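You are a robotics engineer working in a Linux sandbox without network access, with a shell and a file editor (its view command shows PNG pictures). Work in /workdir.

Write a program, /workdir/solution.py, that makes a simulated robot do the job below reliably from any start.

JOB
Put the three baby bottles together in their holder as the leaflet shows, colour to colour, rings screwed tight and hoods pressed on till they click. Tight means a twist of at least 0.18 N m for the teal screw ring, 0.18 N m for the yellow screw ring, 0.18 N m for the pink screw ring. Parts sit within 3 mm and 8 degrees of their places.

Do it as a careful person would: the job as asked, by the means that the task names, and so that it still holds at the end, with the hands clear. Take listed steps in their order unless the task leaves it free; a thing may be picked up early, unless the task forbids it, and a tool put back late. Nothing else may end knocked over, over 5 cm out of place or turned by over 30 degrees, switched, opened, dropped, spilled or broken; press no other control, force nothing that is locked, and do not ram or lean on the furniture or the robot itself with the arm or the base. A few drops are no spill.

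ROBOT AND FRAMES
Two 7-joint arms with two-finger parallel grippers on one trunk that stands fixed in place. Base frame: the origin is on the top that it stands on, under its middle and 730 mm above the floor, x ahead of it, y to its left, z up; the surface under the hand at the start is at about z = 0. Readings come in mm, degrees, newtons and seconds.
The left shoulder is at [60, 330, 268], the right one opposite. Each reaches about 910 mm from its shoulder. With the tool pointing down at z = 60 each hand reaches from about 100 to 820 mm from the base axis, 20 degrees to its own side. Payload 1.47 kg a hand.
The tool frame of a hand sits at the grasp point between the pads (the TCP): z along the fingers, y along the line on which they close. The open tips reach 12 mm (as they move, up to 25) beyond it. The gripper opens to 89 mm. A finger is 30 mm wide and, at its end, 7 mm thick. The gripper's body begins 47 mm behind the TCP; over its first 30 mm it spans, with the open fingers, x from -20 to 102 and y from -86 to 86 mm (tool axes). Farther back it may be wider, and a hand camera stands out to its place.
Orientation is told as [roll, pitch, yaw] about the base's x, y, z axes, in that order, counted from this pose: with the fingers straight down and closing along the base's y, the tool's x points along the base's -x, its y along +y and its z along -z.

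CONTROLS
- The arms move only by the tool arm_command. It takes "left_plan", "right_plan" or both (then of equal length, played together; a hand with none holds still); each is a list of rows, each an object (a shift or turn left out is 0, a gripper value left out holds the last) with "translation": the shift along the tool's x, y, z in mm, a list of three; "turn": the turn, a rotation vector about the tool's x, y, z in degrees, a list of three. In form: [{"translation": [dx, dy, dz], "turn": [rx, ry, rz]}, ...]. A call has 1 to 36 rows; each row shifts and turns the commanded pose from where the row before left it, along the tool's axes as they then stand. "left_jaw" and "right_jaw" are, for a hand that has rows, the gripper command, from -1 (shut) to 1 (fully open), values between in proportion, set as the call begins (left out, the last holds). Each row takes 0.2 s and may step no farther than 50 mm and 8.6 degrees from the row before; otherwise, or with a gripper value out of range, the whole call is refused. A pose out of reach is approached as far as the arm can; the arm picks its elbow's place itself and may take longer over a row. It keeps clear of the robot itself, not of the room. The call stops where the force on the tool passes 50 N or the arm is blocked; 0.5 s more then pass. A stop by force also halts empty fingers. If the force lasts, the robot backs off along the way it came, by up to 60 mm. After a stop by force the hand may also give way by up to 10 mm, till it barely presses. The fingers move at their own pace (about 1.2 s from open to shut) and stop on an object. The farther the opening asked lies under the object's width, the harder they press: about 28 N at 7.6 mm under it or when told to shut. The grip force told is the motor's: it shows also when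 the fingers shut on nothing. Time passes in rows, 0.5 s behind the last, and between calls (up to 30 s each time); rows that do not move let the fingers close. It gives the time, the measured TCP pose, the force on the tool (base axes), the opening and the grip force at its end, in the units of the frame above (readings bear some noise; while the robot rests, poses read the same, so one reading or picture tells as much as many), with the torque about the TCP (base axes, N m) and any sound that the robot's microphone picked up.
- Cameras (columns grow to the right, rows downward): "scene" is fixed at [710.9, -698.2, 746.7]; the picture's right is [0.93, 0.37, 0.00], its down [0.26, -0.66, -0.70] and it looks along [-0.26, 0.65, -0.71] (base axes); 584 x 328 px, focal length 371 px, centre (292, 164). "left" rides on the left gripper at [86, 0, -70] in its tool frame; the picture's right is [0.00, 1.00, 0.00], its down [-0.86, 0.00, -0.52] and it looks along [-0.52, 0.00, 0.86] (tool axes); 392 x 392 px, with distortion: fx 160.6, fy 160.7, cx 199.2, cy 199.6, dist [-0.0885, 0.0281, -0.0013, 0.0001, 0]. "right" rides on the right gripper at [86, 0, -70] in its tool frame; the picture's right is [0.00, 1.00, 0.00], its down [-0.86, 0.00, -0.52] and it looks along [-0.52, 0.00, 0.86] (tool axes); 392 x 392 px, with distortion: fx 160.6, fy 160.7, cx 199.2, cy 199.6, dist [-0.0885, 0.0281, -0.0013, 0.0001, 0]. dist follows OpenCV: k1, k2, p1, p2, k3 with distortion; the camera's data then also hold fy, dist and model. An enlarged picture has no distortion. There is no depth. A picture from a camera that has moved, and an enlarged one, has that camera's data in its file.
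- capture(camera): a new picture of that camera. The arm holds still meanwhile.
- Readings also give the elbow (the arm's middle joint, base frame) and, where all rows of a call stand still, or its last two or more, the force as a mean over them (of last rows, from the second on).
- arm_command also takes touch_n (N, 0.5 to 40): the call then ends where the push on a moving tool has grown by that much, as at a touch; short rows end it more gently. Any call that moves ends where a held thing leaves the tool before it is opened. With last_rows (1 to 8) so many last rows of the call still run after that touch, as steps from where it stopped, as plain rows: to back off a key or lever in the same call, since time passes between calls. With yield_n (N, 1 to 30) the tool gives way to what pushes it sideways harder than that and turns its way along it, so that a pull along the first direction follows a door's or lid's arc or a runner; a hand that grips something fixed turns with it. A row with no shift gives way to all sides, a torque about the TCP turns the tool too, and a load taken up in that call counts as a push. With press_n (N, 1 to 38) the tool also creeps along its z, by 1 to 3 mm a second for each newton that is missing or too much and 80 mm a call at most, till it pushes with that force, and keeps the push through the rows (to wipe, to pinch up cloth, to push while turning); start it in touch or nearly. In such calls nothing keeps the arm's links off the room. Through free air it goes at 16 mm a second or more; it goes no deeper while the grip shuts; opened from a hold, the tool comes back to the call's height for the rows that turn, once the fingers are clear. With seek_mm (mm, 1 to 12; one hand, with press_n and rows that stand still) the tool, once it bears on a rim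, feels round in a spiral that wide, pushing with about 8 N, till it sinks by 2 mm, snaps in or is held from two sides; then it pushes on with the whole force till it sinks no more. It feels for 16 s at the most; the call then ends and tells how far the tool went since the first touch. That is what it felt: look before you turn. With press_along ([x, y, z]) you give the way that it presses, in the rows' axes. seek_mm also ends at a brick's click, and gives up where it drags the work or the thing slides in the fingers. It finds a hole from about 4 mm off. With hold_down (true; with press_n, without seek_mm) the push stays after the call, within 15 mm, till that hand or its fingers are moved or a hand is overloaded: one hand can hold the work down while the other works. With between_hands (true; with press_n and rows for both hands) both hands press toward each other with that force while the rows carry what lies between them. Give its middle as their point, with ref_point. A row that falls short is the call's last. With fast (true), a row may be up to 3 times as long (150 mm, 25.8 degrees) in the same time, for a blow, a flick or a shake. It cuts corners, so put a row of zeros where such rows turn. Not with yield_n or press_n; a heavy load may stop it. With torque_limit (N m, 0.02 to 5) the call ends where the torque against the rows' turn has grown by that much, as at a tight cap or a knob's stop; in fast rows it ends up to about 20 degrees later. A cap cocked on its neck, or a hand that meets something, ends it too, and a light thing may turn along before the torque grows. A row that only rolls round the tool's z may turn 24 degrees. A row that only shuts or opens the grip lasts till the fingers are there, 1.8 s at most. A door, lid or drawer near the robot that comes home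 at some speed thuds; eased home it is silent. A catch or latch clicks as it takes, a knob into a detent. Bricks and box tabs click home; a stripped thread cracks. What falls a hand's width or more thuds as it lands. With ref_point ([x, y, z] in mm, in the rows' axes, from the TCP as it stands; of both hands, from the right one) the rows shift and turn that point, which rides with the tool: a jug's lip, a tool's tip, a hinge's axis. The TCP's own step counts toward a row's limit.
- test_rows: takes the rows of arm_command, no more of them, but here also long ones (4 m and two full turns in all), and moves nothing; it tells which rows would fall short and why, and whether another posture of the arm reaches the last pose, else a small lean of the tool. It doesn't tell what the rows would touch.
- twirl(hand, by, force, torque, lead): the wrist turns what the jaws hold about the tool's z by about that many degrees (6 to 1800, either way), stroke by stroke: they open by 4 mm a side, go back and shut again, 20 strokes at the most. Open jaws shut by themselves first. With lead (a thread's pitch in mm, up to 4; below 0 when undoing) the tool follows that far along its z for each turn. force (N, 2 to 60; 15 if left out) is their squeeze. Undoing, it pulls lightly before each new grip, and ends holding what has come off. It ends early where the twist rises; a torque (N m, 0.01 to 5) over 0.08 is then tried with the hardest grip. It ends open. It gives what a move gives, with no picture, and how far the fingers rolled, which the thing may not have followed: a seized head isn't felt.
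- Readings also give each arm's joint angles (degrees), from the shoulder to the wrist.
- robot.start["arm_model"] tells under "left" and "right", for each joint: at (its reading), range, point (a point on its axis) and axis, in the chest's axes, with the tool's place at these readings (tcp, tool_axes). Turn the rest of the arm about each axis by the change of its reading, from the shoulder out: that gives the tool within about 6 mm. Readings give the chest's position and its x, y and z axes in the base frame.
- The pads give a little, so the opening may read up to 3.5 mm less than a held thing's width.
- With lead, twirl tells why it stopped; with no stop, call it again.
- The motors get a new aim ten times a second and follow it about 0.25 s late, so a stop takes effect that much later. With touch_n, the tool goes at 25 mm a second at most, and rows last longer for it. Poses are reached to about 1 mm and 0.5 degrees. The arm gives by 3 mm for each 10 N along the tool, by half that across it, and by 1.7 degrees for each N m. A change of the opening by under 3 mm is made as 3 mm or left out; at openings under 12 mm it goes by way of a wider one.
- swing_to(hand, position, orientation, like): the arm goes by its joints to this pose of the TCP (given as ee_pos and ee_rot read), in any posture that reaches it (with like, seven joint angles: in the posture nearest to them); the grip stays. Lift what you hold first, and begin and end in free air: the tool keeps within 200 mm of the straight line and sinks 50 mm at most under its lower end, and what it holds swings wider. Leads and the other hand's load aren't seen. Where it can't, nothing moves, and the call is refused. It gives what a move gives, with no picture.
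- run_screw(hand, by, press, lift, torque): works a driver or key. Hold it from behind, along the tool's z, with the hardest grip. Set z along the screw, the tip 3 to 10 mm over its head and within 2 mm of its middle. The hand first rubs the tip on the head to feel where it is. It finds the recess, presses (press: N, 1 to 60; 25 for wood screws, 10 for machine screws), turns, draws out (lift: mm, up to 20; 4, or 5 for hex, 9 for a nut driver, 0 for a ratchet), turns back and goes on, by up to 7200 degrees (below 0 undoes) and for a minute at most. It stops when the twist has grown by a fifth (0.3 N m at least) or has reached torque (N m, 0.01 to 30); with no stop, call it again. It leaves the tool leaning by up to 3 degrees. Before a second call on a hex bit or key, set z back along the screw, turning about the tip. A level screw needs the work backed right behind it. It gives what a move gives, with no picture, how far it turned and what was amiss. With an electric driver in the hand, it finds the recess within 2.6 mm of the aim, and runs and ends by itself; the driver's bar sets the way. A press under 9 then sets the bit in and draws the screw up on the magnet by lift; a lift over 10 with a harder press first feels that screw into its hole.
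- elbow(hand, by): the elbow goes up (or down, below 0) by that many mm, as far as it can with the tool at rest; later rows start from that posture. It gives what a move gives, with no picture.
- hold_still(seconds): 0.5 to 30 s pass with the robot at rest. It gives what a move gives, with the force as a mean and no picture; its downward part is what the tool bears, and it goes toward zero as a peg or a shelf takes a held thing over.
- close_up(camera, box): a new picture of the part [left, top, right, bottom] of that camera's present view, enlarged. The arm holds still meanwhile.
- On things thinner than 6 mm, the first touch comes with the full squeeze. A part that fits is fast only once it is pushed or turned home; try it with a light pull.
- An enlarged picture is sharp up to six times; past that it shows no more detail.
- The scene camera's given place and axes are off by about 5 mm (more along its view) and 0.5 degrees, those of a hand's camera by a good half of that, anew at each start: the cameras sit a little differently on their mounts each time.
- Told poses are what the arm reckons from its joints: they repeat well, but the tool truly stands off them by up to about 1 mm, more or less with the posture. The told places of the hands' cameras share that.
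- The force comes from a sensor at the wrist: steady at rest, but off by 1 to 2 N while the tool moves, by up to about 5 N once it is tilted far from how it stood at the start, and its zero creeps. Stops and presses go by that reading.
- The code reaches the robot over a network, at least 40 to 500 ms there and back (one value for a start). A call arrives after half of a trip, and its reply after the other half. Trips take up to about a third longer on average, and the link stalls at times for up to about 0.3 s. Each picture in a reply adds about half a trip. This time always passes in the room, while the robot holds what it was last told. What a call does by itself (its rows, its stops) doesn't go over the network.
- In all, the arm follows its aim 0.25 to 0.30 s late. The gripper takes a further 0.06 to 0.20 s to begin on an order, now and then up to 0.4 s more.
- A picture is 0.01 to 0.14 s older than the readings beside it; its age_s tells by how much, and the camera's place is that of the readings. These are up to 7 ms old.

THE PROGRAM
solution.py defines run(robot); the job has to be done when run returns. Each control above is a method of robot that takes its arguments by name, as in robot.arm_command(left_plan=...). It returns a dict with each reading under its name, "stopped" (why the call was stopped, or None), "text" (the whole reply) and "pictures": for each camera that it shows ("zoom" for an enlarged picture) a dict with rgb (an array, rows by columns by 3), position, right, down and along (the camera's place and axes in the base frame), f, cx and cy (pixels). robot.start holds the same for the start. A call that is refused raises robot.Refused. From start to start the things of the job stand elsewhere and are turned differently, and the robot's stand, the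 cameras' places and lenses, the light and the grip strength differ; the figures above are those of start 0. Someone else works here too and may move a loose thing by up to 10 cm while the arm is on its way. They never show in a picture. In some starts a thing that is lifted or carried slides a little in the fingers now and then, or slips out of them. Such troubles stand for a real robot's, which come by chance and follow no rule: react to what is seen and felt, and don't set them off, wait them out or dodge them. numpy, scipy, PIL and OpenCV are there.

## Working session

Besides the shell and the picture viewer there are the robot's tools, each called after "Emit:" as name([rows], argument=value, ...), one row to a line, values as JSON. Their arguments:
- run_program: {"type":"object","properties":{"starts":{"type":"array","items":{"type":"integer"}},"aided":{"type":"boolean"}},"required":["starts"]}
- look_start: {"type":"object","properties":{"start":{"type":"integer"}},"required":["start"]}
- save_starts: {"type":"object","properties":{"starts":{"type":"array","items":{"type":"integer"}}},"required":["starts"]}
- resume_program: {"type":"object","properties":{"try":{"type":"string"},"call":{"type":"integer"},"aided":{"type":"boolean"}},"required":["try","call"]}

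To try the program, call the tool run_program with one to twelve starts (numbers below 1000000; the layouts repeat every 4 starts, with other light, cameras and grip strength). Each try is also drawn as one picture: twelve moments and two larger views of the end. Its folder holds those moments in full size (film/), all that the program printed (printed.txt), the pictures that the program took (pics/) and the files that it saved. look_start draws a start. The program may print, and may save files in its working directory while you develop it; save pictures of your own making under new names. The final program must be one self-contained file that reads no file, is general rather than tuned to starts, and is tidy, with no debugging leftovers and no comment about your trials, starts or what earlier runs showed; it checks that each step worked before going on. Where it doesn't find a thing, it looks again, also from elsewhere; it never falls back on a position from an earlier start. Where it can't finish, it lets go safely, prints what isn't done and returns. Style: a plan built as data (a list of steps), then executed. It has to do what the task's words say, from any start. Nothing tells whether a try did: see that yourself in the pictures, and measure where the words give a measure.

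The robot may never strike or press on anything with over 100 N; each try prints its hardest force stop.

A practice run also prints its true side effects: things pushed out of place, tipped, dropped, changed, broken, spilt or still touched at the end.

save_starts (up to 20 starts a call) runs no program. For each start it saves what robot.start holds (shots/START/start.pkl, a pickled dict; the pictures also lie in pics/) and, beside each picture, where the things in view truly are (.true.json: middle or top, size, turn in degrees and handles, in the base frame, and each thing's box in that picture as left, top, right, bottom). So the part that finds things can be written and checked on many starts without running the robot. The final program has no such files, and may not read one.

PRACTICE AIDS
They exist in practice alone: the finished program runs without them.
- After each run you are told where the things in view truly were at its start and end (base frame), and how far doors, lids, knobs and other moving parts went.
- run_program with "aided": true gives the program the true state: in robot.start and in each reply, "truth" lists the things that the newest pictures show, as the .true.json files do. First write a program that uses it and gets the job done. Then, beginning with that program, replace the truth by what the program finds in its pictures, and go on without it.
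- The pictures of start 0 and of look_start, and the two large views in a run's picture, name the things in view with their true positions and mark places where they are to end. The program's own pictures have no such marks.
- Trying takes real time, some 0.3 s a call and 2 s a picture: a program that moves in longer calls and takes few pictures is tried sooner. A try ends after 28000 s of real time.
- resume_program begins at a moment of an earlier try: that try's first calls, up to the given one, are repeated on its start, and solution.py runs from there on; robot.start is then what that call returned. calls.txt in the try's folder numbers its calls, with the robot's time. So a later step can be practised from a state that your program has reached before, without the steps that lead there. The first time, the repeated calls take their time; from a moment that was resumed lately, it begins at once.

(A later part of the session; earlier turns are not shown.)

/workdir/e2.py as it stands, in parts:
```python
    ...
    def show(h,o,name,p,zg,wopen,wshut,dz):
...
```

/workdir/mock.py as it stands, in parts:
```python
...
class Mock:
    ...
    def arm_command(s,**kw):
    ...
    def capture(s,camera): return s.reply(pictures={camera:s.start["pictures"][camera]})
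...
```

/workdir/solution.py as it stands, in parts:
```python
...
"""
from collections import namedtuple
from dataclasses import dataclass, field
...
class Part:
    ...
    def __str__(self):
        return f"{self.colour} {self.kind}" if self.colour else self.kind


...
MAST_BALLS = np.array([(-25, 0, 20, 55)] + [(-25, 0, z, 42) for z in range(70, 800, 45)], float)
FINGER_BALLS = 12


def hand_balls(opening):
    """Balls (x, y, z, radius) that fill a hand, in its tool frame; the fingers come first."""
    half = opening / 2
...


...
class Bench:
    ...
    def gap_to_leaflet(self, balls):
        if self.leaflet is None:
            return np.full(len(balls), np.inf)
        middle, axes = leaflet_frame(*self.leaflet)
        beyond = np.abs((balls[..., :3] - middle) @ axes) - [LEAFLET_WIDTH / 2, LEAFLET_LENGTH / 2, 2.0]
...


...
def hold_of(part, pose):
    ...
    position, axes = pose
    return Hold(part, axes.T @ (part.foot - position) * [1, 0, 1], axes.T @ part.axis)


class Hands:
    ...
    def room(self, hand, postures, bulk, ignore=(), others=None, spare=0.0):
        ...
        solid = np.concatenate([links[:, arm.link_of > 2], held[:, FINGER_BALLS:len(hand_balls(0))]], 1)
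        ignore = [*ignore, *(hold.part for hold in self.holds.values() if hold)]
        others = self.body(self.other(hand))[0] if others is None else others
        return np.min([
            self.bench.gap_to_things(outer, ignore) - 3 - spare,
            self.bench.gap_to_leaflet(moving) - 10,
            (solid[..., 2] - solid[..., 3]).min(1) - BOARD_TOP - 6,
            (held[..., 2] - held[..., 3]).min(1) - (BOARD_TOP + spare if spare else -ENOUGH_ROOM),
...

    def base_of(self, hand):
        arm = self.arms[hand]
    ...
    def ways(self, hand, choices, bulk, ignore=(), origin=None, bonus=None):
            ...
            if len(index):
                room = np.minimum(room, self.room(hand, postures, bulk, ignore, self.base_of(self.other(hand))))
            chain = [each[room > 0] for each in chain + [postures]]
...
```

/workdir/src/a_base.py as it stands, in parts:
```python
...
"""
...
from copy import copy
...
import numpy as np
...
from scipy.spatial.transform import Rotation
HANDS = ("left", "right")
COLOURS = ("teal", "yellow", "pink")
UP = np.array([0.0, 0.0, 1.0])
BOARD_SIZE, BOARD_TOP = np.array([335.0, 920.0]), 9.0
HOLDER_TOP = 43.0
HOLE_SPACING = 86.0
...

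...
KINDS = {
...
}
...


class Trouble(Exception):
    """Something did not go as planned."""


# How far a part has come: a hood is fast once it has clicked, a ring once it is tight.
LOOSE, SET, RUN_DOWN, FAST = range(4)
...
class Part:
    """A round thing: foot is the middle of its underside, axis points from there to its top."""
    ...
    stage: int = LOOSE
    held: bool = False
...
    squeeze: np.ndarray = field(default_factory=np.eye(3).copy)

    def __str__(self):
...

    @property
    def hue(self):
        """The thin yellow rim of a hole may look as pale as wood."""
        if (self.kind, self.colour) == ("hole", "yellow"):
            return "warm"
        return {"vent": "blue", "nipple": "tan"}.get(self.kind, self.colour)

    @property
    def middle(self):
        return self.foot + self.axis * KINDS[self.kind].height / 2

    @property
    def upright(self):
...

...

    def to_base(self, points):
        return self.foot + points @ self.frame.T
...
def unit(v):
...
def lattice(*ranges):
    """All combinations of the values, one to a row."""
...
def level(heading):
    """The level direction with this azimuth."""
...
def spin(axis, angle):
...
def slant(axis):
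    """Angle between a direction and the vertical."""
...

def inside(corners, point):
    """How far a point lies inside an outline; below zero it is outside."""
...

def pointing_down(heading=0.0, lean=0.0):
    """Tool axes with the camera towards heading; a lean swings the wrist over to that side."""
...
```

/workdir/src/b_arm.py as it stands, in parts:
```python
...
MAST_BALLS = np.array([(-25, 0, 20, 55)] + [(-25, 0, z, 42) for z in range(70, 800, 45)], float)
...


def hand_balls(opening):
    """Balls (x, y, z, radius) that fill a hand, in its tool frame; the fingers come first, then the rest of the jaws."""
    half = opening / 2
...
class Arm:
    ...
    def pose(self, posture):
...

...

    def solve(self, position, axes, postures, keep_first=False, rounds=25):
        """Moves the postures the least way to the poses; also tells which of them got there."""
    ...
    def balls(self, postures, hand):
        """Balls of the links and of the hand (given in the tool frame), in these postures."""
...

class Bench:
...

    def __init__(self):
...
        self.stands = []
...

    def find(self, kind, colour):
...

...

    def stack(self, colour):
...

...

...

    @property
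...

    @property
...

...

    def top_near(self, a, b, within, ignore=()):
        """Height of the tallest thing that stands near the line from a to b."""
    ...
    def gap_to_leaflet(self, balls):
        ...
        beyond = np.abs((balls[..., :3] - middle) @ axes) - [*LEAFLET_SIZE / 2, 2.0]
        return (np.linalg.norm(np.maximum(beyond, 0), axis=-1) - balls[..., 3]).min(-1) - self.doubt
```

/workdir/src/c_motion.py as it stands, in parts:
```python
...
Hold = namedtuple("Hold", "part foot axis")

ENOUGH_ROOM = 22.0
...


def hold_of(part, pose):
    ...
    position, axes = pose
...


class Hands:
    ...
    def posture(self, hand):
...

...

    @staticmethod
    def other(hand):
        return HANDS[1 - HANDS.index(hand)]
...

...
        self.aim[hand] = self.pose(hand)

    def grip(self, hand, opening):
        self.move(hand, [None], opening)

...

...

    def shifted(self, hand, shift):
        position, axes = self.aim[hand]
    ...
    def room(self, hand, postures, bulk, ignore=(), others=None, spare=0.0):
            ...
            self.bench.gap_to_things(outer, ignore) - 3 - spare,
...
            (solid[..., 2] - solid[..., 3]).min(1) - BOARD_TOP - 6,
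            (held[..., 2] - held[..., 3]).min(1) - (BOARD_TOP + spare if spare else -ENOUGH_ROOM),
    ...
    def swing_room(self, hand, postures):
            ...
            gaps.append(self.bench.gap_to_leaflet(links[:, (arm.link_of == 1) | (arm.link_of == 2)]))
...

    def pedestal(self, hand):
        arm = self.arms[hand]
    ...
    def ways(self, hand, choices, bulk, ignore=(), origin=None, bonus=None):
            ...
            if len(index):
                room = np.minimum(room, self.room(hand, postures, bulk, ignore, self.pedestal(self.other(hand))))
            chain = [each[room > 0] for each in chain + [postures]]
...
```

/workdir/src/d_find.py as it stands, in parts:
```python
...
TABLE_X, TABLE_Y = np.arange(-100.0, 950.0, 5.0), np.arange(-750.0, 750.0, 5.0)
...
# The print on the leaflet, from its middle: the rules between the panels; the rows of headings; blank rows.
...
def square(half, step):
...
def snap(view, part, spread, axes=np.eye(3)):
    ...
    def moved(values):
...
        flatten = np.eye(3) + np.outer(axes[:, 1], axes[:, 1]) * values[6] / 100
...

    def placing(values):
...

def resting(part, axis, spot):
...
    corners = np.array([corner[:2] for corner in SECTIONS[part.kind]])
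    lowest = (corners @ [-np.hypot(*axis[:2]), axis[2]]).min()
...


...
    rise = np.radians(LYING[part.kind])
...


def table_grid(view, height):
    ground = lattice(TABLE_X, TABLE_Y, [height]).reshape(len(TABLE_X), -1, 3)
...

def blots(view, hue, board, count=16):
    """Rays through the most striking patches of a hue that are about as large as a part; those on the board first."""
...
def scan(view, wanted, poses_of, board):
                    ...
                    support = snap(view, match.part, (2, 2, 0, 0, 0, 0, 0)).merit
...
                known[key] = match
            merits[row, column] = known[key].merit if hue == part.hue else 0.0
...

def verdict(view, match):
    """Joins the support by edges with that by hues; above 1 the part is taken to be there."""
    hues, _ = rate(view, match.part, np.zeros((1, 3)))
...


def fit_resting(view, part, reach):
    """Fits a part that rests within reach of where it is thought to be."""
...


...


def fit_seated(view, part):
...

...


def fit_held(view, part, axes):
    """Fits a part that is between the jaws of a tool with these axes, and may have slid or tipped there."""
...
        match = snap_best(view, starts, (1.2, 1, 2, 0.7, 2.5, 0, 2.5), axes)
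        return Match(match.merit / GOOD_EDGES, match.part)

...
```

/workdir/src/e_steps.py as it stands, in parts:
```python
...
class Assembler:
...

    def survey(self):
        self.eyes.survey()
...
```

```bash
cd /workdir; python3 - <<'E'
s=open('src/a_base.py').read()
s=s.replace("from collections import namedtuple","from collections import Counter, namedtuple")
s=s.replace("from scipy.optimize import linear_sum_assignment","from scipy.optimize import least_squares, linear_sum_assignment")
a=s.index("# radius, height: the part's bulk."); b=s.index("# How far a part has come")
s=s[:a]+'''# radius, height: the part's bulk.  onto: what it is set on.  seat: height of its foot when it is set there.
# entry: how far above that it meets the opening or rim that guides it.  drop: from how far it may be let go.
# grip: height of the grasp point over its foot.  girth: its width there.  wide, shut: jaw openings round it and on it.
Kind = namedtuple("Kind", "radius height onto seat entry drop grip girth wide shut", defaults=[None] * 6)
KINDS = {
    "hole": Kind(44.0, 0.0, None, HOLDER_TOP),
    "bottle": Kind(26.0, 96.0, "hole", 15.0, 28.0, 3.0, 76.0, 52.0, 70, 43),
    "vent": Kind(20.3, 67.0, "bottle", 51.0, 10.0, 8.0, 83.0, 39.8, 56, 31),
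    "nipple": Kind(20.3, 39.0, "vent", 115.0, 4.0, 5.0, 29.0, 30.8, 50, 22),
    "ring": Kind(26.3, 21.0, "nipple", 106.0, 10.0, 2.5, 36.0, 46.5, 64, 37),
    "hood": Kind(27.0, 48.0, "ring", 114.0, 9.0, 2.5, 47.0, 53.5, 70, 42),
}
RING_HOME = 100.5       # height of a ring's foot at the end of its thread


class Trouble(Exception):
    """Something did not go as planned."""


'''+s[b:]
s=s.replace("    held: bool = False\n","    held: bool = False\n    lost: bool = False\n")
s=s.replace('''        return f"{self.colour} {self.kind}" if self.colour else self.kind
''','''        return f"{self.kind} for the {self.colour} bottle" if self.kind in ("vent", "nipple") else f"{self.colour} {self.kind}"
''')
s=s.replace("return slant(self.axis) < 15","return slant(self.axis) < 45")
s=s.replace('''    def to_base(self, points):''','''    @property
    def bounds(self):
        """Points round the part's foot and top."""
        rim = level(np.arange(0.0, 360.0, 30.0)) * KINDS[self.kind].radius
        return self.to_base(np.vstack([rim, rim + UP * KINDS[self.kind].height]))

    def turned(self, turn):
        """The part, turned about its middle."""
        return replace(self, foot=self.middle + turn @ (self.foot - self.middle), axis=turn @ self.axis)

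    def to_base(self, points):''')
open('src/a_base.py','w').write(s)

s=open('src/b_arm.py').read()
a=s.index("class Bench"); b=s.index("    def top_near")
s=s[:a]+'''class Bench:
    """What is known to stand on the table; doubt is how far off the leaflet may still be."""

    def __init__(self):
        self.parts = [Part(kind, colour, UP * (HOLDER_TOP if kind == "hole" else BOARD_TOP),
                           stage=SET if kind == "hole" else LOOSE, lost=True) for kind in KINDS for colour in COLOURS]
        self.holes = self.parts[:len(COLOURS)]
        self.stands = []
        self.board = self.leaflet = None
        self.doubt = 0.0

    def find(self, kind, colour):
        return next(part for part in self.parts if (part.kind, part.colour) == (kind, colour))

    def base_of(self, part):
        return self.find(KINDS[part.kind].onto, part.colour)

    def stack(self, colour):
        """The hole of a colour and what has been set in it, from below."""
        return [part for part in self.parts if part.colour == colour and part.stage > LOOSE]

    def loose(self):
        return [part for part in self.parts if part.stage == LOOSE and not part.lost and not part.held]

    def at(self, spot):
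        """The parts that stand over one another at a spot."""
        return [part for part in self.parts if np.linalg.norm((part.middle - spot)[:2]) < 15]

    @property
    def holder(self):
        return np.mean([hole.foot for hole in self.holes], 0)

    @property
    def row(self):
        """Direction of the row of holes."""
        return unit(max((a.foot - b.foot for a, b in combinations(self.holes, 2)), key=np.linalg.norm))

    def carried(self, part, moves):
        """How a part in the holder shifts if that is moved by (x, y, turn)."""
        arm = part.foot - self.holder
        return moves * [1, 1, 0] + spin(UP, moves[..., 2]) @ arm - arm

    def move_holder(self, move):
        for part, shift in [(part, self.carried(part, move)) for part in self.parts if part.stage > LOOSE]:
            part.foot = part.foot + shift

    def floors(self, spot):
        """Heights at which a thing may rest at a spot."""
        edge, hole = inside(self.board, spot), min(np.linalg.norm((hole.foot - spot)[:2]) for hole in self.holes)
        return [height for height, possible in ((BOARD_TOP, edge > -15), (0.0, edge < 15), (HOLDER_TOP, hole < 55)) if possible]

    def free_spots(self, near, count=8):
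        """Spots on the board with room round them, some way apart, those near a point first."""
        spots = lattice(*(np.arange(low, high, 20.0) for low, high in zip(self.board.min(0), self.board.max(0))), [BOARD_TOP])
        columns, found = self.columns(), []
        room = (np.linalg.norm(spots[:, None, :2] - columns[:, :2], axis=2) - columns[:, 2]).min(1)
        room = np.minimum(room, [1.4 * inside(self.board, spot) for spot in spots])
        merits = np.minimum(room, 110) - 0.06 * np.linalg.norm(spots - near, axis=1)
        for index in np.argsort(-merits):
            if room[index] > 50 and all(np.linalg.norm(spots[index] - spot) > 70 for spot in found):
                found.append(spots[index])
        return found[:count]

    def columns(self, ignore=()):
        """Upright cylinders (x, y, radius, top) that cover the things."""
        rows = [(x, y, 11.0, 55.0) for x, y in self.stands]
        for part in self.parts:
            if not (part.held or part.lost or part in ignore):
                kind, rise = KINDS[part.kind], abs(part.axis[2])
                spread = np.sqrt(max(0.0, 1 - rise ** 2))
                rows.append((*part.middle[:2], kind.radius + spread * kind.height / 2,
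                             part.middle[2] + rise * kind.height / 2 + spread * kind.radius))
        return np.array(rows or [(0.0, 0.0, 0.0, 0.0)])

'''+s[b:]
s=s.replace('''        if self.leaflet is None:
            return np.full(len(balls), np.inf)
''','').replace("- balls[..., 3]).min(-1)\n","- balls[..., 3]).min(-1) - self.doubt\n")
open('src/b_arm.py','w').write(s)

s=open('src/d_find.py').read()
a=s.index("def inside"); b=s.index("def blots"); ins=s[a:b]; s=s[:a]+s[b:]
t=open('src/a_base.py').read(); t=t.replace("def pointing_down",ins+"def pointing_down"); open('src/a_base.py','w').write(t)
s=s.replace("GOOD_HUES, GOOD_EDGES = 0.4, 0.35","GOOD_HUES, GOOD_EDGES, GOOD_PRINT = 0.4, 0.3, 0.4")
a=s.index("def resting"); b=s.index("def table_grid")
s=s[:a]+'''def resting(part, axis, spot):
    """A loose part that rests with this axis on the floor at a spot, with its middle over it."""
    corners = np.array([corner[:2] for corner in SECTIONS[part.kind]])
    lowest = (corners @ [-np.hypot(*axis[:2]), axis[2]]).min()
    foot = spot - axis * KINDS[part.kind].height / 2 * [1, 1, 0] - UP * lowest
    return replace(part, foot=foot, axis=axis, held=False, lost=False, squeeze=np.eye(3))


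def any_way_up(part, spot):
    """The part at a spot: upright, upside down, and lying on its side in every direction."""
    if part.kind == "hole":
        return [replace(part, foot=np.r_[spot[:2], HOLDER_TOP], lost=False)]
    rise = np.radians(LYING[part.kind])
    axes = [UP, -UP, *(level(np.arange(0.0, 360.0, 20.0)) * np.cos(rise) + UP * np.sin(rise))]
    return [resting(part, axis, spot) for axis in axes]


'''+s[b:]
s=s.replace('''        turn = Rotation.from_rotvec(axes @ values[3:6], degrees=True).as_matrix()
        flatten = np.eye(3) + np.outer(axes[:, 1], axes[:, 1]) * values[6] / 100
        return replace(part, foot=part.middle + axes @ values[:3] + turn @ (part.foot - part.middle),
                       axis=turn @ part.axis, squeeze=flatten @ part.squeeze)
''','''        turned = part.turned(Rotation.from_rotvec(axes @ values[3:6], degrees=True).as_matrix())
        flatten = np.eye(3) + np.outer(axes[:, 1], axes[:, 1]) * values[6] / 100
        return replace(turned, foot=turned.foot + axes @ values[:3], squeeze=flatten @ part.squeeze)
''')
s=s.replace('''                    match = Match(0.7 * match.merit + 0.5 * support - 0.2 * (inside(board, match.part.middle) < 0), match.part)
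''','''                    taken = any(other.kind != "hole" and same_spot(view, other, match.part) for other in view.others)
                    astray = inside(board, match.part.middle) < 0
                    match = Match(0.7 * match.merit + 0.5 * support - 0.2 * astray - taken, match.part)
''')
a=s.index("def verdict")
s=s[:a]+'''def verdict(view, match):
    """Joins the support by edges with that by hues; above 1 the part is taken to be there."""
    hues, _ = rate(view, match.part, np.zeros((1, 3)))
    return Match(min(match.merit / GOOD_EDGES, 2 * hues[0] / GOOD_HUES), match.part)


def fit_resting(view, part, reach):
    """Fits a part that rests within reach of where it is thought to be."""
    starts = [*trace(view, part, square(reach, 1.2)), slide(view, part, square(reach, 3.0)).part]
    spread = (2, 2, 0.3, 0, 0, 0, 0) if abs(part.axis[2]) > 0.9999 else (2, 2, 1.5, 3, 3, 6, 0)
    return verdict(view, snap_best(view, starts, spread))


def fit_fallen(view, poses, reach):
    """Fits a part that has about one of these poses."""
    slid = sorted((slide(view, pose, square(reach, 3.0)) for pose in poses), key=lambda match: -match.merit)
    level_ones = [match for match in slid[10:] if abs(match.part.axis[2]) > 0.9999]
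    return best(fit_resting(view, match.part, 6) for match in slid[:10] + level_ones)


def fit_seated(view, part):
    """Fits a part that has been set on another; it may have caught higher up, or askew."""
    def fit(pose, shifts):
        return verdict(view, snap_best(view, [pose, *trace(view, pose, shifts)], (1.5, 1.5, 1.5, 2, 2, 0, 0)))

    match = fit(part, lattice(np.arange(-4, 5), np.arange(-4, 5), np.arange(-1, 14)))
    if match.merit > 1.4:
        return match
    askew = [fit(part.turned(spin(level(heading), tilt)), 1.5 * lattice(np.arange(-5, 6), np.arange(-5, 6), np.arange(14)))
             for tilt in (12, 24) for heading in range(0, 360, 45)]
    return best([match, *(Match(other.merit - 0.2, other.part) for other in askew)])


def fit_held(view, part, axes):
    """Fits a part that is between the jaws of a tool with these axes, and may have slid or tipped there."""
    def fit(pose):
        starts = [pose, *trace(view, pose, lattice(np.arange(-6, 7), [-1, 0, 1], np.arange(-4, 15)) @ axes.T)]
        match = snap_best(view, starts, (1.2, 1, 2, 0.7, 2.5, 0, 2.5), axes)
        return Match(match.merit / GOOD_EDGES, match.part)

    match = fit(part)
    if match.merit > 1.5:
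        return match
    tipped = [fit(part.turned(spin(axes[:, 1], tilt))) for tilt in (-30, -20, -10, 10, 20, 30)]
    return best([match, *(Match(other.merit - 0.2, other.part) for other in tipped)])
'''
open('src/d_find.py','w').write(s)

s=open('src/c_motion.py').read()
s=s.replace('''    return Hold(part, axes.T @ (part.foot - position) * [1, 0, 1], axes.T @ part.axis)
''','''    return Hold(part, (part.foot - position) @ axes * [1, 0, 1], unit(part.axis @ axes * [1, 0, 1]))
''')
s=s.replace('''    def grip(self, hand, opening):''','''    def feel_in(self, hand):
        """Feels round under a light push until the held part sinks into what it bears on."""
        down = -UP @ self.aim[hand][1]
        self.take_reading(self.robot.arm_command(**{f"{hand}_plan": [{"translation": [0, 0, 0]}]},
                                                 press_n=8, seek_mm=3, press_along=down.tolist()))
        self.aim[hand] = self.pose(hand)

    def grip(self, hand, opening):''')
s=s.replace('''    @staticmethod
    def other(hand):''','''    def held(self, hand):
        """The part that a hand holds, brought up to date with the hand's pose."""
        (position, axes), hold = self.pose(hand), self.holds[hand]
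        squeeze = min(1.0, self.opening(hand) / KINDS[hold.part.kind].girth)
        hold.part.foot, hold.part.axis = position + axes @ hold.foot, axes @ hold.axis
        hold.part.squeeze = np.eye(3) + np.outer(axes[:, 1], axes[:, 1]) * (squeeze - 1)
        return hold.part

    @staticmethod
    def other(hand):''')
s=s.replace('''    def shifted(self, hand, shift):''','''    def take(self, hand, part):
        self.holds[hand], part.held = hold_of(part, self.pose(hand)), True

    def disown(self, hand):
        """Notes that a hand holds its part no more."""
        part = self.held(hand)
        self.holds[hand], part.held, part.squeeze = None, False, np.eye(3)

    def shifted(self, hand, shift):''')
s=s.replace('''        ignore = [*ignore, *(hold.part for hold in self.holds.values() if hold)]
''','')
s=s.replace('''            self.bench.gap_to_leaflet(moving) - 10,
''','''            self.bench.gap_to_leaflet(moving) - LEAFLET_MARGIN,
''').replace("ENOUGH_ROOM = 22.0\n","ENOUGH_ROOM = 22.0\nLEAFLET_MARGIN = 17.0\n")
s=s.replace("return np.min(gaps, 0)\n","return np.min(gaps, 0) - 7\n")
s=s.replace("def base_of(self, hand)","def pedestal(self, hand)").replace("self.base_of(","self.pedestal(")
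open('src/c_motion.py','w').write(s)
E
cat > src/d_eyes.py <<'E'
# ---------------------------------------------------------------- looking

# How far a camera may be off: shifts along its axes and turns about them.
HAND_CAMERA_SPREAD = (2.0, 2.0, 2.0, 0.25, 0.25, 0.25)
SCENE_CAMERA_SPREAD = (5.0, 5.0, 8.0, 0.5, 0.5, 0.5)
HEADINGS = np.arange(0.0, 360.0, 15.0)


def around(spot, radius):
    return spot + level(HEADINGS) * radius


class Eyes:
    """Takes the pictures, and keeps the bench in line with what they show."""

    def __init__(self, robot, hands, bench):
        self.robot, self.hands, self.bench = robot, hands, bench
        pictures = robot.start["pictures"]
        self.tints = {camera: tint_of(picture["rgb"]) for camera, picture in pictures.items()}
        self.errors = {camera: np.zeros(6) for camera in pictures}
        self.lenses = {camera: View(picture, 1.0) for camera, picture in pictures.items()}
        for hand in HANDS:
            (position, axes), lens = hands.pose(hand), self.lenses[hand]
            lens.position, lens.axes = (lens.position - position) @ axes, axes.T @ lens.axes
        self.side = 0.0

    # Pictures.

    def view_of(self, camera, picture):
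        hands, view = self.hands, View(picture, self.tints[camera]).corrected(self.errors[camera])
        view.balls = np.vstack([MAST_BALLS, *(hands.body(hand, bulk=hand_balls(hands.opening(hand)))[0]
                                              for hand in HANDS if hand != camera)])
        if camera in HANDS:
            (position, axes), fingers = hands.pose(camera), hand_balls(hands.opening(camera))[:JAW_BALLS]
            view.balls = np.vstack([view.balls, np.c_[position + fingers[:, :3] @ axes.T, fingers[:, 3]]])
        view.others = [part for part in self.bench.parts if not part.lost and not part.held]
        view.others += [hands.held(hand) for hand in HANDS if hands.holds[hand]]
        return view

    def enlarged(self, camera, box):
        return self.robot.close_up(camera=camera, box=[float(edge) for edge in box])["pictures"]["zoom"]

    def whole(self, hand):
        return self.view_of(hand, self.robot.capture(camera=hand)["pictures"][hand])

    def close_up(self, hand, points, margin):
        """An enlarged view that takes in the points and a margin round them."""
        (position, axes), lens = self.hands.pose(hand), self.lenses[hand]
        points = (points - position) @ axes
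        pixels, margins = lens.project(points), margin * lens.scale(points)[:, None]
        low, high = np.maximum((pixels - margins).min(0), 0), np.minimum((pixels + margins).max(0), lens.size)
        half = np.clip((high - low).max() / 2, lens.size.min() / 11.5, lens.size.min() / 2)
        middle = np.clip((low + high) / 2, half, lens.size - half)
        return self.view_of(hand, self.enlarged(hand, np.r_[middle - half, middle + half]))

    def overview(self):
        """The scene camera's whole view, pieced together from four enlarged ones."""
        lens = self.lenses["scene"]
        tile = np.round(0.555 * lens.size)
        tiles = [self.enlarged("scene", np.r_[corner, corner + tile]) for corner in lattice([0, 1], [0, 1]) * (lens.size - tile)]
        zoom = tiles[0]["f"] / lens.focal[0]
        (width, height), (cx, cy) = (lens.size * zoom).astype(int), lens.centre * zoom
        rgb = np.zeros((height, width, 3), np.uint8)
        for picture in tiles:
            scale = tiles[0]["f"] / picture["f"]
            warp = np.array([[scale, 0, cx - scale * picture["cx"]], [0, scale, cy - scale * picture["cy"]]])
            cv2.warpAffine(np.ascontiguousarray(picture["rgb"]), warp, (int(width), int(height)), rgb, borderMode=cv2.BORDER_TRANSPARENT)
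        return self.view_of("scene", dict(tiles[0], rgb=rgb, cx=cx, cy=cy))

    def stand_over(self, spot, height):
        """Brings a hand's camera high over a spot, each time from another side; gives that hand."""
        hands, self.side = self.hands, self.side + 135
        height = max(height, self.bench.top_near(spot, spot, 110) + 55)
        choices = [[(np.r_[spot[:2], height] + level(heading) * (0.3 * height - 68), pointing_down(heading))]
                   for heading in HEADINGS]
        ways = [way for hand in HANDS for way in hands.ways(
            hand, choices, hands.bulk(hand), bonus=6 * np.cos(np.radians(HEADINGS - self.side)) - 20 * bool(hands.holds[hand]))]
        return hands.begin(sorted(ways, key=lambda way: -way.merit)).hand

    # Checks from nearby.

    def confirm(self, hand, part, within=12.0):
        """Measures a resting part; it is a trouble if that is not within this distance of where it was."""
        view = self.close_up(hand, part.bounds, within + 10).without(part)
        match = fit_resting(view, part, within + 6)
        shift = (match.part.foot - part.foot) * [1, 1, 0]
        if match.merit < 1 or part.stage > LOOSE and np.linalg.norm(shift) > 5:
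            part.lost = True
            raise Trouble(f"the {part} is not where it was")
        swing = np.linalg.norm(match.part.axis - part.axis)
        if part.stage > LOOSE:
            for each in self.bench.stack(part.colour):
                each.foot = each.foot + shift
        else:
            part.foot, part.axis = match.part.foot, match.part.axis
        if np.linalg.norm(shift) > within or swing > 0.25:
            raise Trouble(f"the {part} has been moved")

    def seat_height(self, hand, part):
        """How high the foot of a part stands on its base; None if it does not sit there squarely."""
        kind, base = KINDS[part.kind], self.bench.base_of(part)
        seated = replace(part, foot=np.r_[base.foot[:2], RING_HOME if part.kind == "ring" else kind.seat], axis=UP)
        match = fit_seated(self.close_up(hand, seated.bounds, 20).without(part), seated)
        foot, part.lost = match.part.foot, match.merit < 1
        if not part.lost and np.linalg.norm((foot - base.foot)[:2]) < 2.7 and foot[2] < kind.seat + 2 and slant(match.part.axis) < 6:
            part.foot, part.axis, part.stage = np.r_[foot[:2], foot[2] if part.kind == "ring" else kind.seat], UP, max(part.stage, SET)
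            return foot[2]
        if not part.lost:
            part.foot, part.axis = foot, match.part.axis
        return None

    def measure_hold(self, hand):
        """Measures how a part lies in the jaws; tells whether the picture shows it there."""
        (position, axes), part = self.hands.pose(hand), self.hands.held(hand)
        match = fit_held(self.close_up(hand, part.bounds, 14).without(part), part, axes)
        if match.merit > 1:
            self.hands.holds[hand] = Hold(part, (match.part.foot - position) @ axes, match.part.axis @ axes)
        return match.merit > 1

    # The first look round.

    def first_views(self):
        """Views that need no move but a roll of the wrist."""
        yield self.overview()
        for hand in HANDS:
            for _ in range(3):
                position, axes = self.hands.aim[hand]
                self.hands.move(hand, [(position, axes @ spin(UP, -self.hands.arms[hand].mirror * 80 * self.unwinding(hand)))], turn=20)
                yield self.whole(hand)

    def survey(self):
        """Finds the leaflet, the board and the parts, and learns how the cameras sit."""
        bench, scene = self.bench, self.overview()
        bench.board, bench.doubt = find_board(scene), 15.0
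        bench.leaflet, merit = find_leaflet(scene)
        if merit < GOOD_PRINT:
            bench.leaflet, merit = self.look_round_for_leaflet()
        sighted = {}
        for part, match in scan(scene.without(*bench.parts), bench.parts, lambda part: [part], bench.board).items():
            part.foot, part.lost, sighted[part] = match.part.foot, False, match.part.middle
        self.search(bench.holes)
        for hand in sorted(HANDS, key=lambda hand: -bench.gap_to_leaflet(self.hands.body(hand))[0]):
            self.calibrate(hand)
        for side in (1, -1):
            group = [part for part in bench.loose() if side * (part.foot - bench.holder) @ bench.row > 0]
            if group:
                hand = self.stand_over(np.mean([part.foot for part in group], 0), 300)
                self.review(self.close_up(hand, np.vstack([part.bounds for part in group]), 60))
        scene = self.correct(scene, sighted)
        bench.board, (place, merit) = find_board(scene), find_leaflet(scene)
        if merit > GOOD_PRINT:
            bench.leaflet, bench.doubt = place, 0.0
        for kind in ("vent", "nipple"):
            alike = [part for part in bench.loose() if part.kind == kind]
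            for part, foot in zip(alike, sorted((part.foot for part in alike), key=lambda foot: np.linalg.norm(foot - bench.holder))):
                part.foot = foot
        self.search(bench.parts)
        bench.stands = [part.foot[:2] for part in bench.loose() if part.kind == "vent" and part.upright]

    def look_round_for_leaflet(self):
        """Rolls each wrist where it stands until its camera sees the leaflet."""
        for hand in HANDS:
            sense = self.hands.arms[hand].roll_sense(self.hands.posture(hand))
            for _ in range(4):
                position, axes = self.hands.aim[hand]
                self.hands.move(hand, [(position, axes @ spin(UP, 70 * sense))], turn=20)
                place, merit = find_leaflet(self.whole(hand))
                if merit > GOOD_PRINT:
                    return place, merit
        raise Trouble("the leaflet is not to be seen")

    def calibrate(self, hand):
        """Learns how a hand's camera sits from the holes, seen from three sides; so also where the holder is."""
        bench, hands, holes = self.bench, self.hands, self.bench.holes
        before, row = bench.holder, bench.row
        for hole in holes:
            hole.foot = before + row * HOLE_SPACING * round((hole.foot - before) @ row / HOLE_SPACING)
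        choices = [[(np.r_[before[:2], 170.0], pointing_down(heading - turn)) for turn in range(0, 181, 45)] for heading in HEADINGS]
        way = hands.begin(hands.ways(hand, choices, hands.bulk(hand)))
        self.tints[hand] = tint_of(self.robot.capture(camera=hand)["pictures"][hand]["rgb"])
        views = []
        for poses in ([], way.poses[1:3], way.poses[3:]):
            hands.move(hand, poses, turn=23)
            views.append(self.close_up(hand, np.vstack([hole.bounds for hole in holes]), 25).without(*holes))
        self.find_holder(views, [((9, 9, 3), (4, 4, 2)), ((3, 3, 3), (1.5, 1.5, 0.7))])

        def outline(view, hole, values):
            def placing(values):
                return view.corrected(values[:6]), hole.foot + bench.carried(hole, values[6:]), hole.frame
            view_now, foot, _ = placing(values)
            return outline_of(view_now, replace(hole, foot=foot), placing)

        values, support = align(lambda values: [outline(view, hole, values) for view in views for hole in holes],
                                (*HAND_CAMERA_SPREAD, 5, 5, 3), (8, 4, 2, 1))
        if support < GOOD_EDGES:
            raise Trouble(f"the {hand} camera does not see the holder plainly")
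        self.errors[hand] = self.errors[hand] + values[:6]
        bench.move_holder(values[6:])
        shift = bench.holder - before
        bench.leaflet, bench.doubt = bench.leaflet + shift, min(bench.doubt, 8.0)
        for part in bench.loose():
            part.foot = part.foot + shift

    def correct(self, scene, sighted):
        """Learns how the scene camera sits, from where it put the parts that the hands have since measured."""
        pairs = np.array([(part.middle, seen) for part, seen in sighted.items() if not part.lost])
        points, pixels = pairs[:, 0], scene.project(pairs[:, 1])

        def misses(error):
            return np.r_[(scene.corrected(error).project(points) - pixels).ravel() / 1.5, error / SCENE_CAMERA_SPREAD]

        error = least_squares(misses, np.zeros(6), loss="soft_l1").x
        self.errors["scene"] = self.errors["scene"] + error
        return scene.corrected(error)

    # Finding things again.

    def review(self, view):
        """Measures the loose parts that a view takes in; those that it does not bear out are lost."""
        for part in self.bench.loose():
            seen = view.without(part)
            if view.contains(view.project(part.bounds)).all() and rate(seen, part, np.zeros((1, 3)))[1] > 0.7:
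                match = fit_resting(seen, part, 22)
                part.lost = match.merit < 1
                if not part.lost:
                    part.foot, part.axis = match.part.foot, match.part.axis
        view.others = [part for part in view.others if not part.lost]

    def find_holder(self, views, stages):
        """Moves the holder, with all that is in it, to where the hues agree best."""
        bench = self.bench
        marks = [part for part in bench.parts if part.stage > LOOSE and part.kind in ("hole", "bottle", "ring", "hood")]

        def merits_of(moves, _):
            return sum(rate(view.without(part), part, bench.carried(part, moves))[0] for view in views for part in marks)

        for stage in stages:
            bench.move_holder(best_place(merits_of, np.zeros(3), [stage])[0])

    def review_holder(self):
        """Finds the holder again, and sees whether the lost parts sit in their places."""
        bench, missed = self.bench, [part for part in self.bench.parts if part.lost]
        for part in missed:
            part.lost = part.stage == LOOSE
        for radius, stage in ((250, ((15, 15, 5), (8, 8, 8))), (160, ((5, 5, 4), (3, 3, 2)))):
            hand = self.stand_over(bench.holder, 330)
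            view = self.close_up(hand, around(bench.holder, radius), 0)
            self.find_holder([view], [stage])
        for colour in COLOURS:
            stack = bench.stack(colour)
            mark = stack[:2][-1]
            match = fit_resting(view.without(mark), mark, 8)
            shift = (match.part.foot - mark.foot) * [1, 1, 0] * (match.merit > 1)
            for part in stack:
                part.foot = part.foot + shift
        for part in missed:
            base = part.kind != "hole" and bench.base_of(part)
            if base and base.stage > LOOSE and self.seat_height(self.stand_over(base.foot, 200), part) is None:
                for above in [part, *(each for each in bench.stack(part.colour) if each.foot[2] > base.foot[2] + 5)]:
                    above.stage, above.lost = LOOSE, above.lost or above is not part

    def wide_views(self, spot):
        """Views from over a spot, from the scene camera, and from over each stretch of the board."""
        middle, sides = self.bench.board.mean(0), np.diff(self.bench.board[:3], axis=0)
        along = max(sides, key=np.linalg.norm)
        stations = [np.r_[middle + share * along, 30.0] for share in (-0.38, -0.13, 0.13, 0.38)]
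        for station in [spot, None, *sorted(stations, key=lambda station: np.linalg.norm(station - spot)), None]:
            if station is None:
                yield self.overview()
                continue
            try:
                hand = self.stand_over(station, 300)
            except Trouble:
                continue
            view = self.close_up(hand, around(station, 210), 0)
            wider = self.whole(hand)
            self.review(view)
            yield view
            yield wider

    def examine(self, part, seen):
        """Goes to look closely at what was taken for a lost part, and finds out which way up it is."""
        hand = self.stand_over(seen.middle, 170)
        poses = [pose for floor in self.bench.floors(seen.middle) for pose in any_way_up(part, np.r_[seen.middle[:2], floor])]
        match = fit_fallen(self.close_up(hand, seen.bounds, 40), poses, 24)
        if match.merit > 1.15:
            part.foot, part.axis, part.lost = match.part.foot, match.part.axis, False

    def search(self, parts):
        """Looks for those of the parts that are lost."""
        bench = self.bench
        lost = [part for part in parts if part.lost]
        if not lost:
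            return
        spot = np.r_[lost[0].middle[:2], 30.0]
        if inside(bench.board, spot) < -150:
            spot[:2] = bench.board.mean(0)
        for view in self.wide_views(spot):
            lost = [part for part in parts if part.lost]
            found = scan(view, lost, lambda part: any_way_up(part, UP * BOARD_TOP), bench.board) if lost else {}
            for part, match in found.items():
                self.examine(part, match.part)
            if not any(part.lost for part in parts):
                return
        raise Trouble(" and ".join(f"the {part}" for part in parts if part.lost) + " could not be found")
E
python3 - <<'E'
s=open('/workdir/src/d_eyes.py').read()
a=s.index("    def first_views"); b=s.index("    def survey"); s=s[:a]+s[b:]
s=s.replace("sense = self.hands.arms[hand].roll_sense(self.hands.posture(hand))","sense = self.hands.arms[hand].roll_sense(self.hands.posture(hand))")
open('/workdir/src/d_eyes.py','w').write(s)
s=open('/workdir/src/b_arm.py').read()
s=s.replace("FINGER_BALLS = 12\n","FINGER_BALLS, JAW_BALLS = 12, 20\n").replace("in its tool frame; the fingers come first.","in its tool frame; the fingers come first, then the rest of the jaws.")
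s=s.replace('''    def solve(self, position''','''    def roll_sense(self, posture):
        """The sign of a roll about the tool's z that brings the last joint towards its middle."""
        return -np.copysign(1.0, posture[6] * (self.axes[6] @ self.tool[:, 2]))

    def solve(self, position''')
open('/workdir/src/b_arm.py','w').write(s)
E
```

```text
(no output)
```

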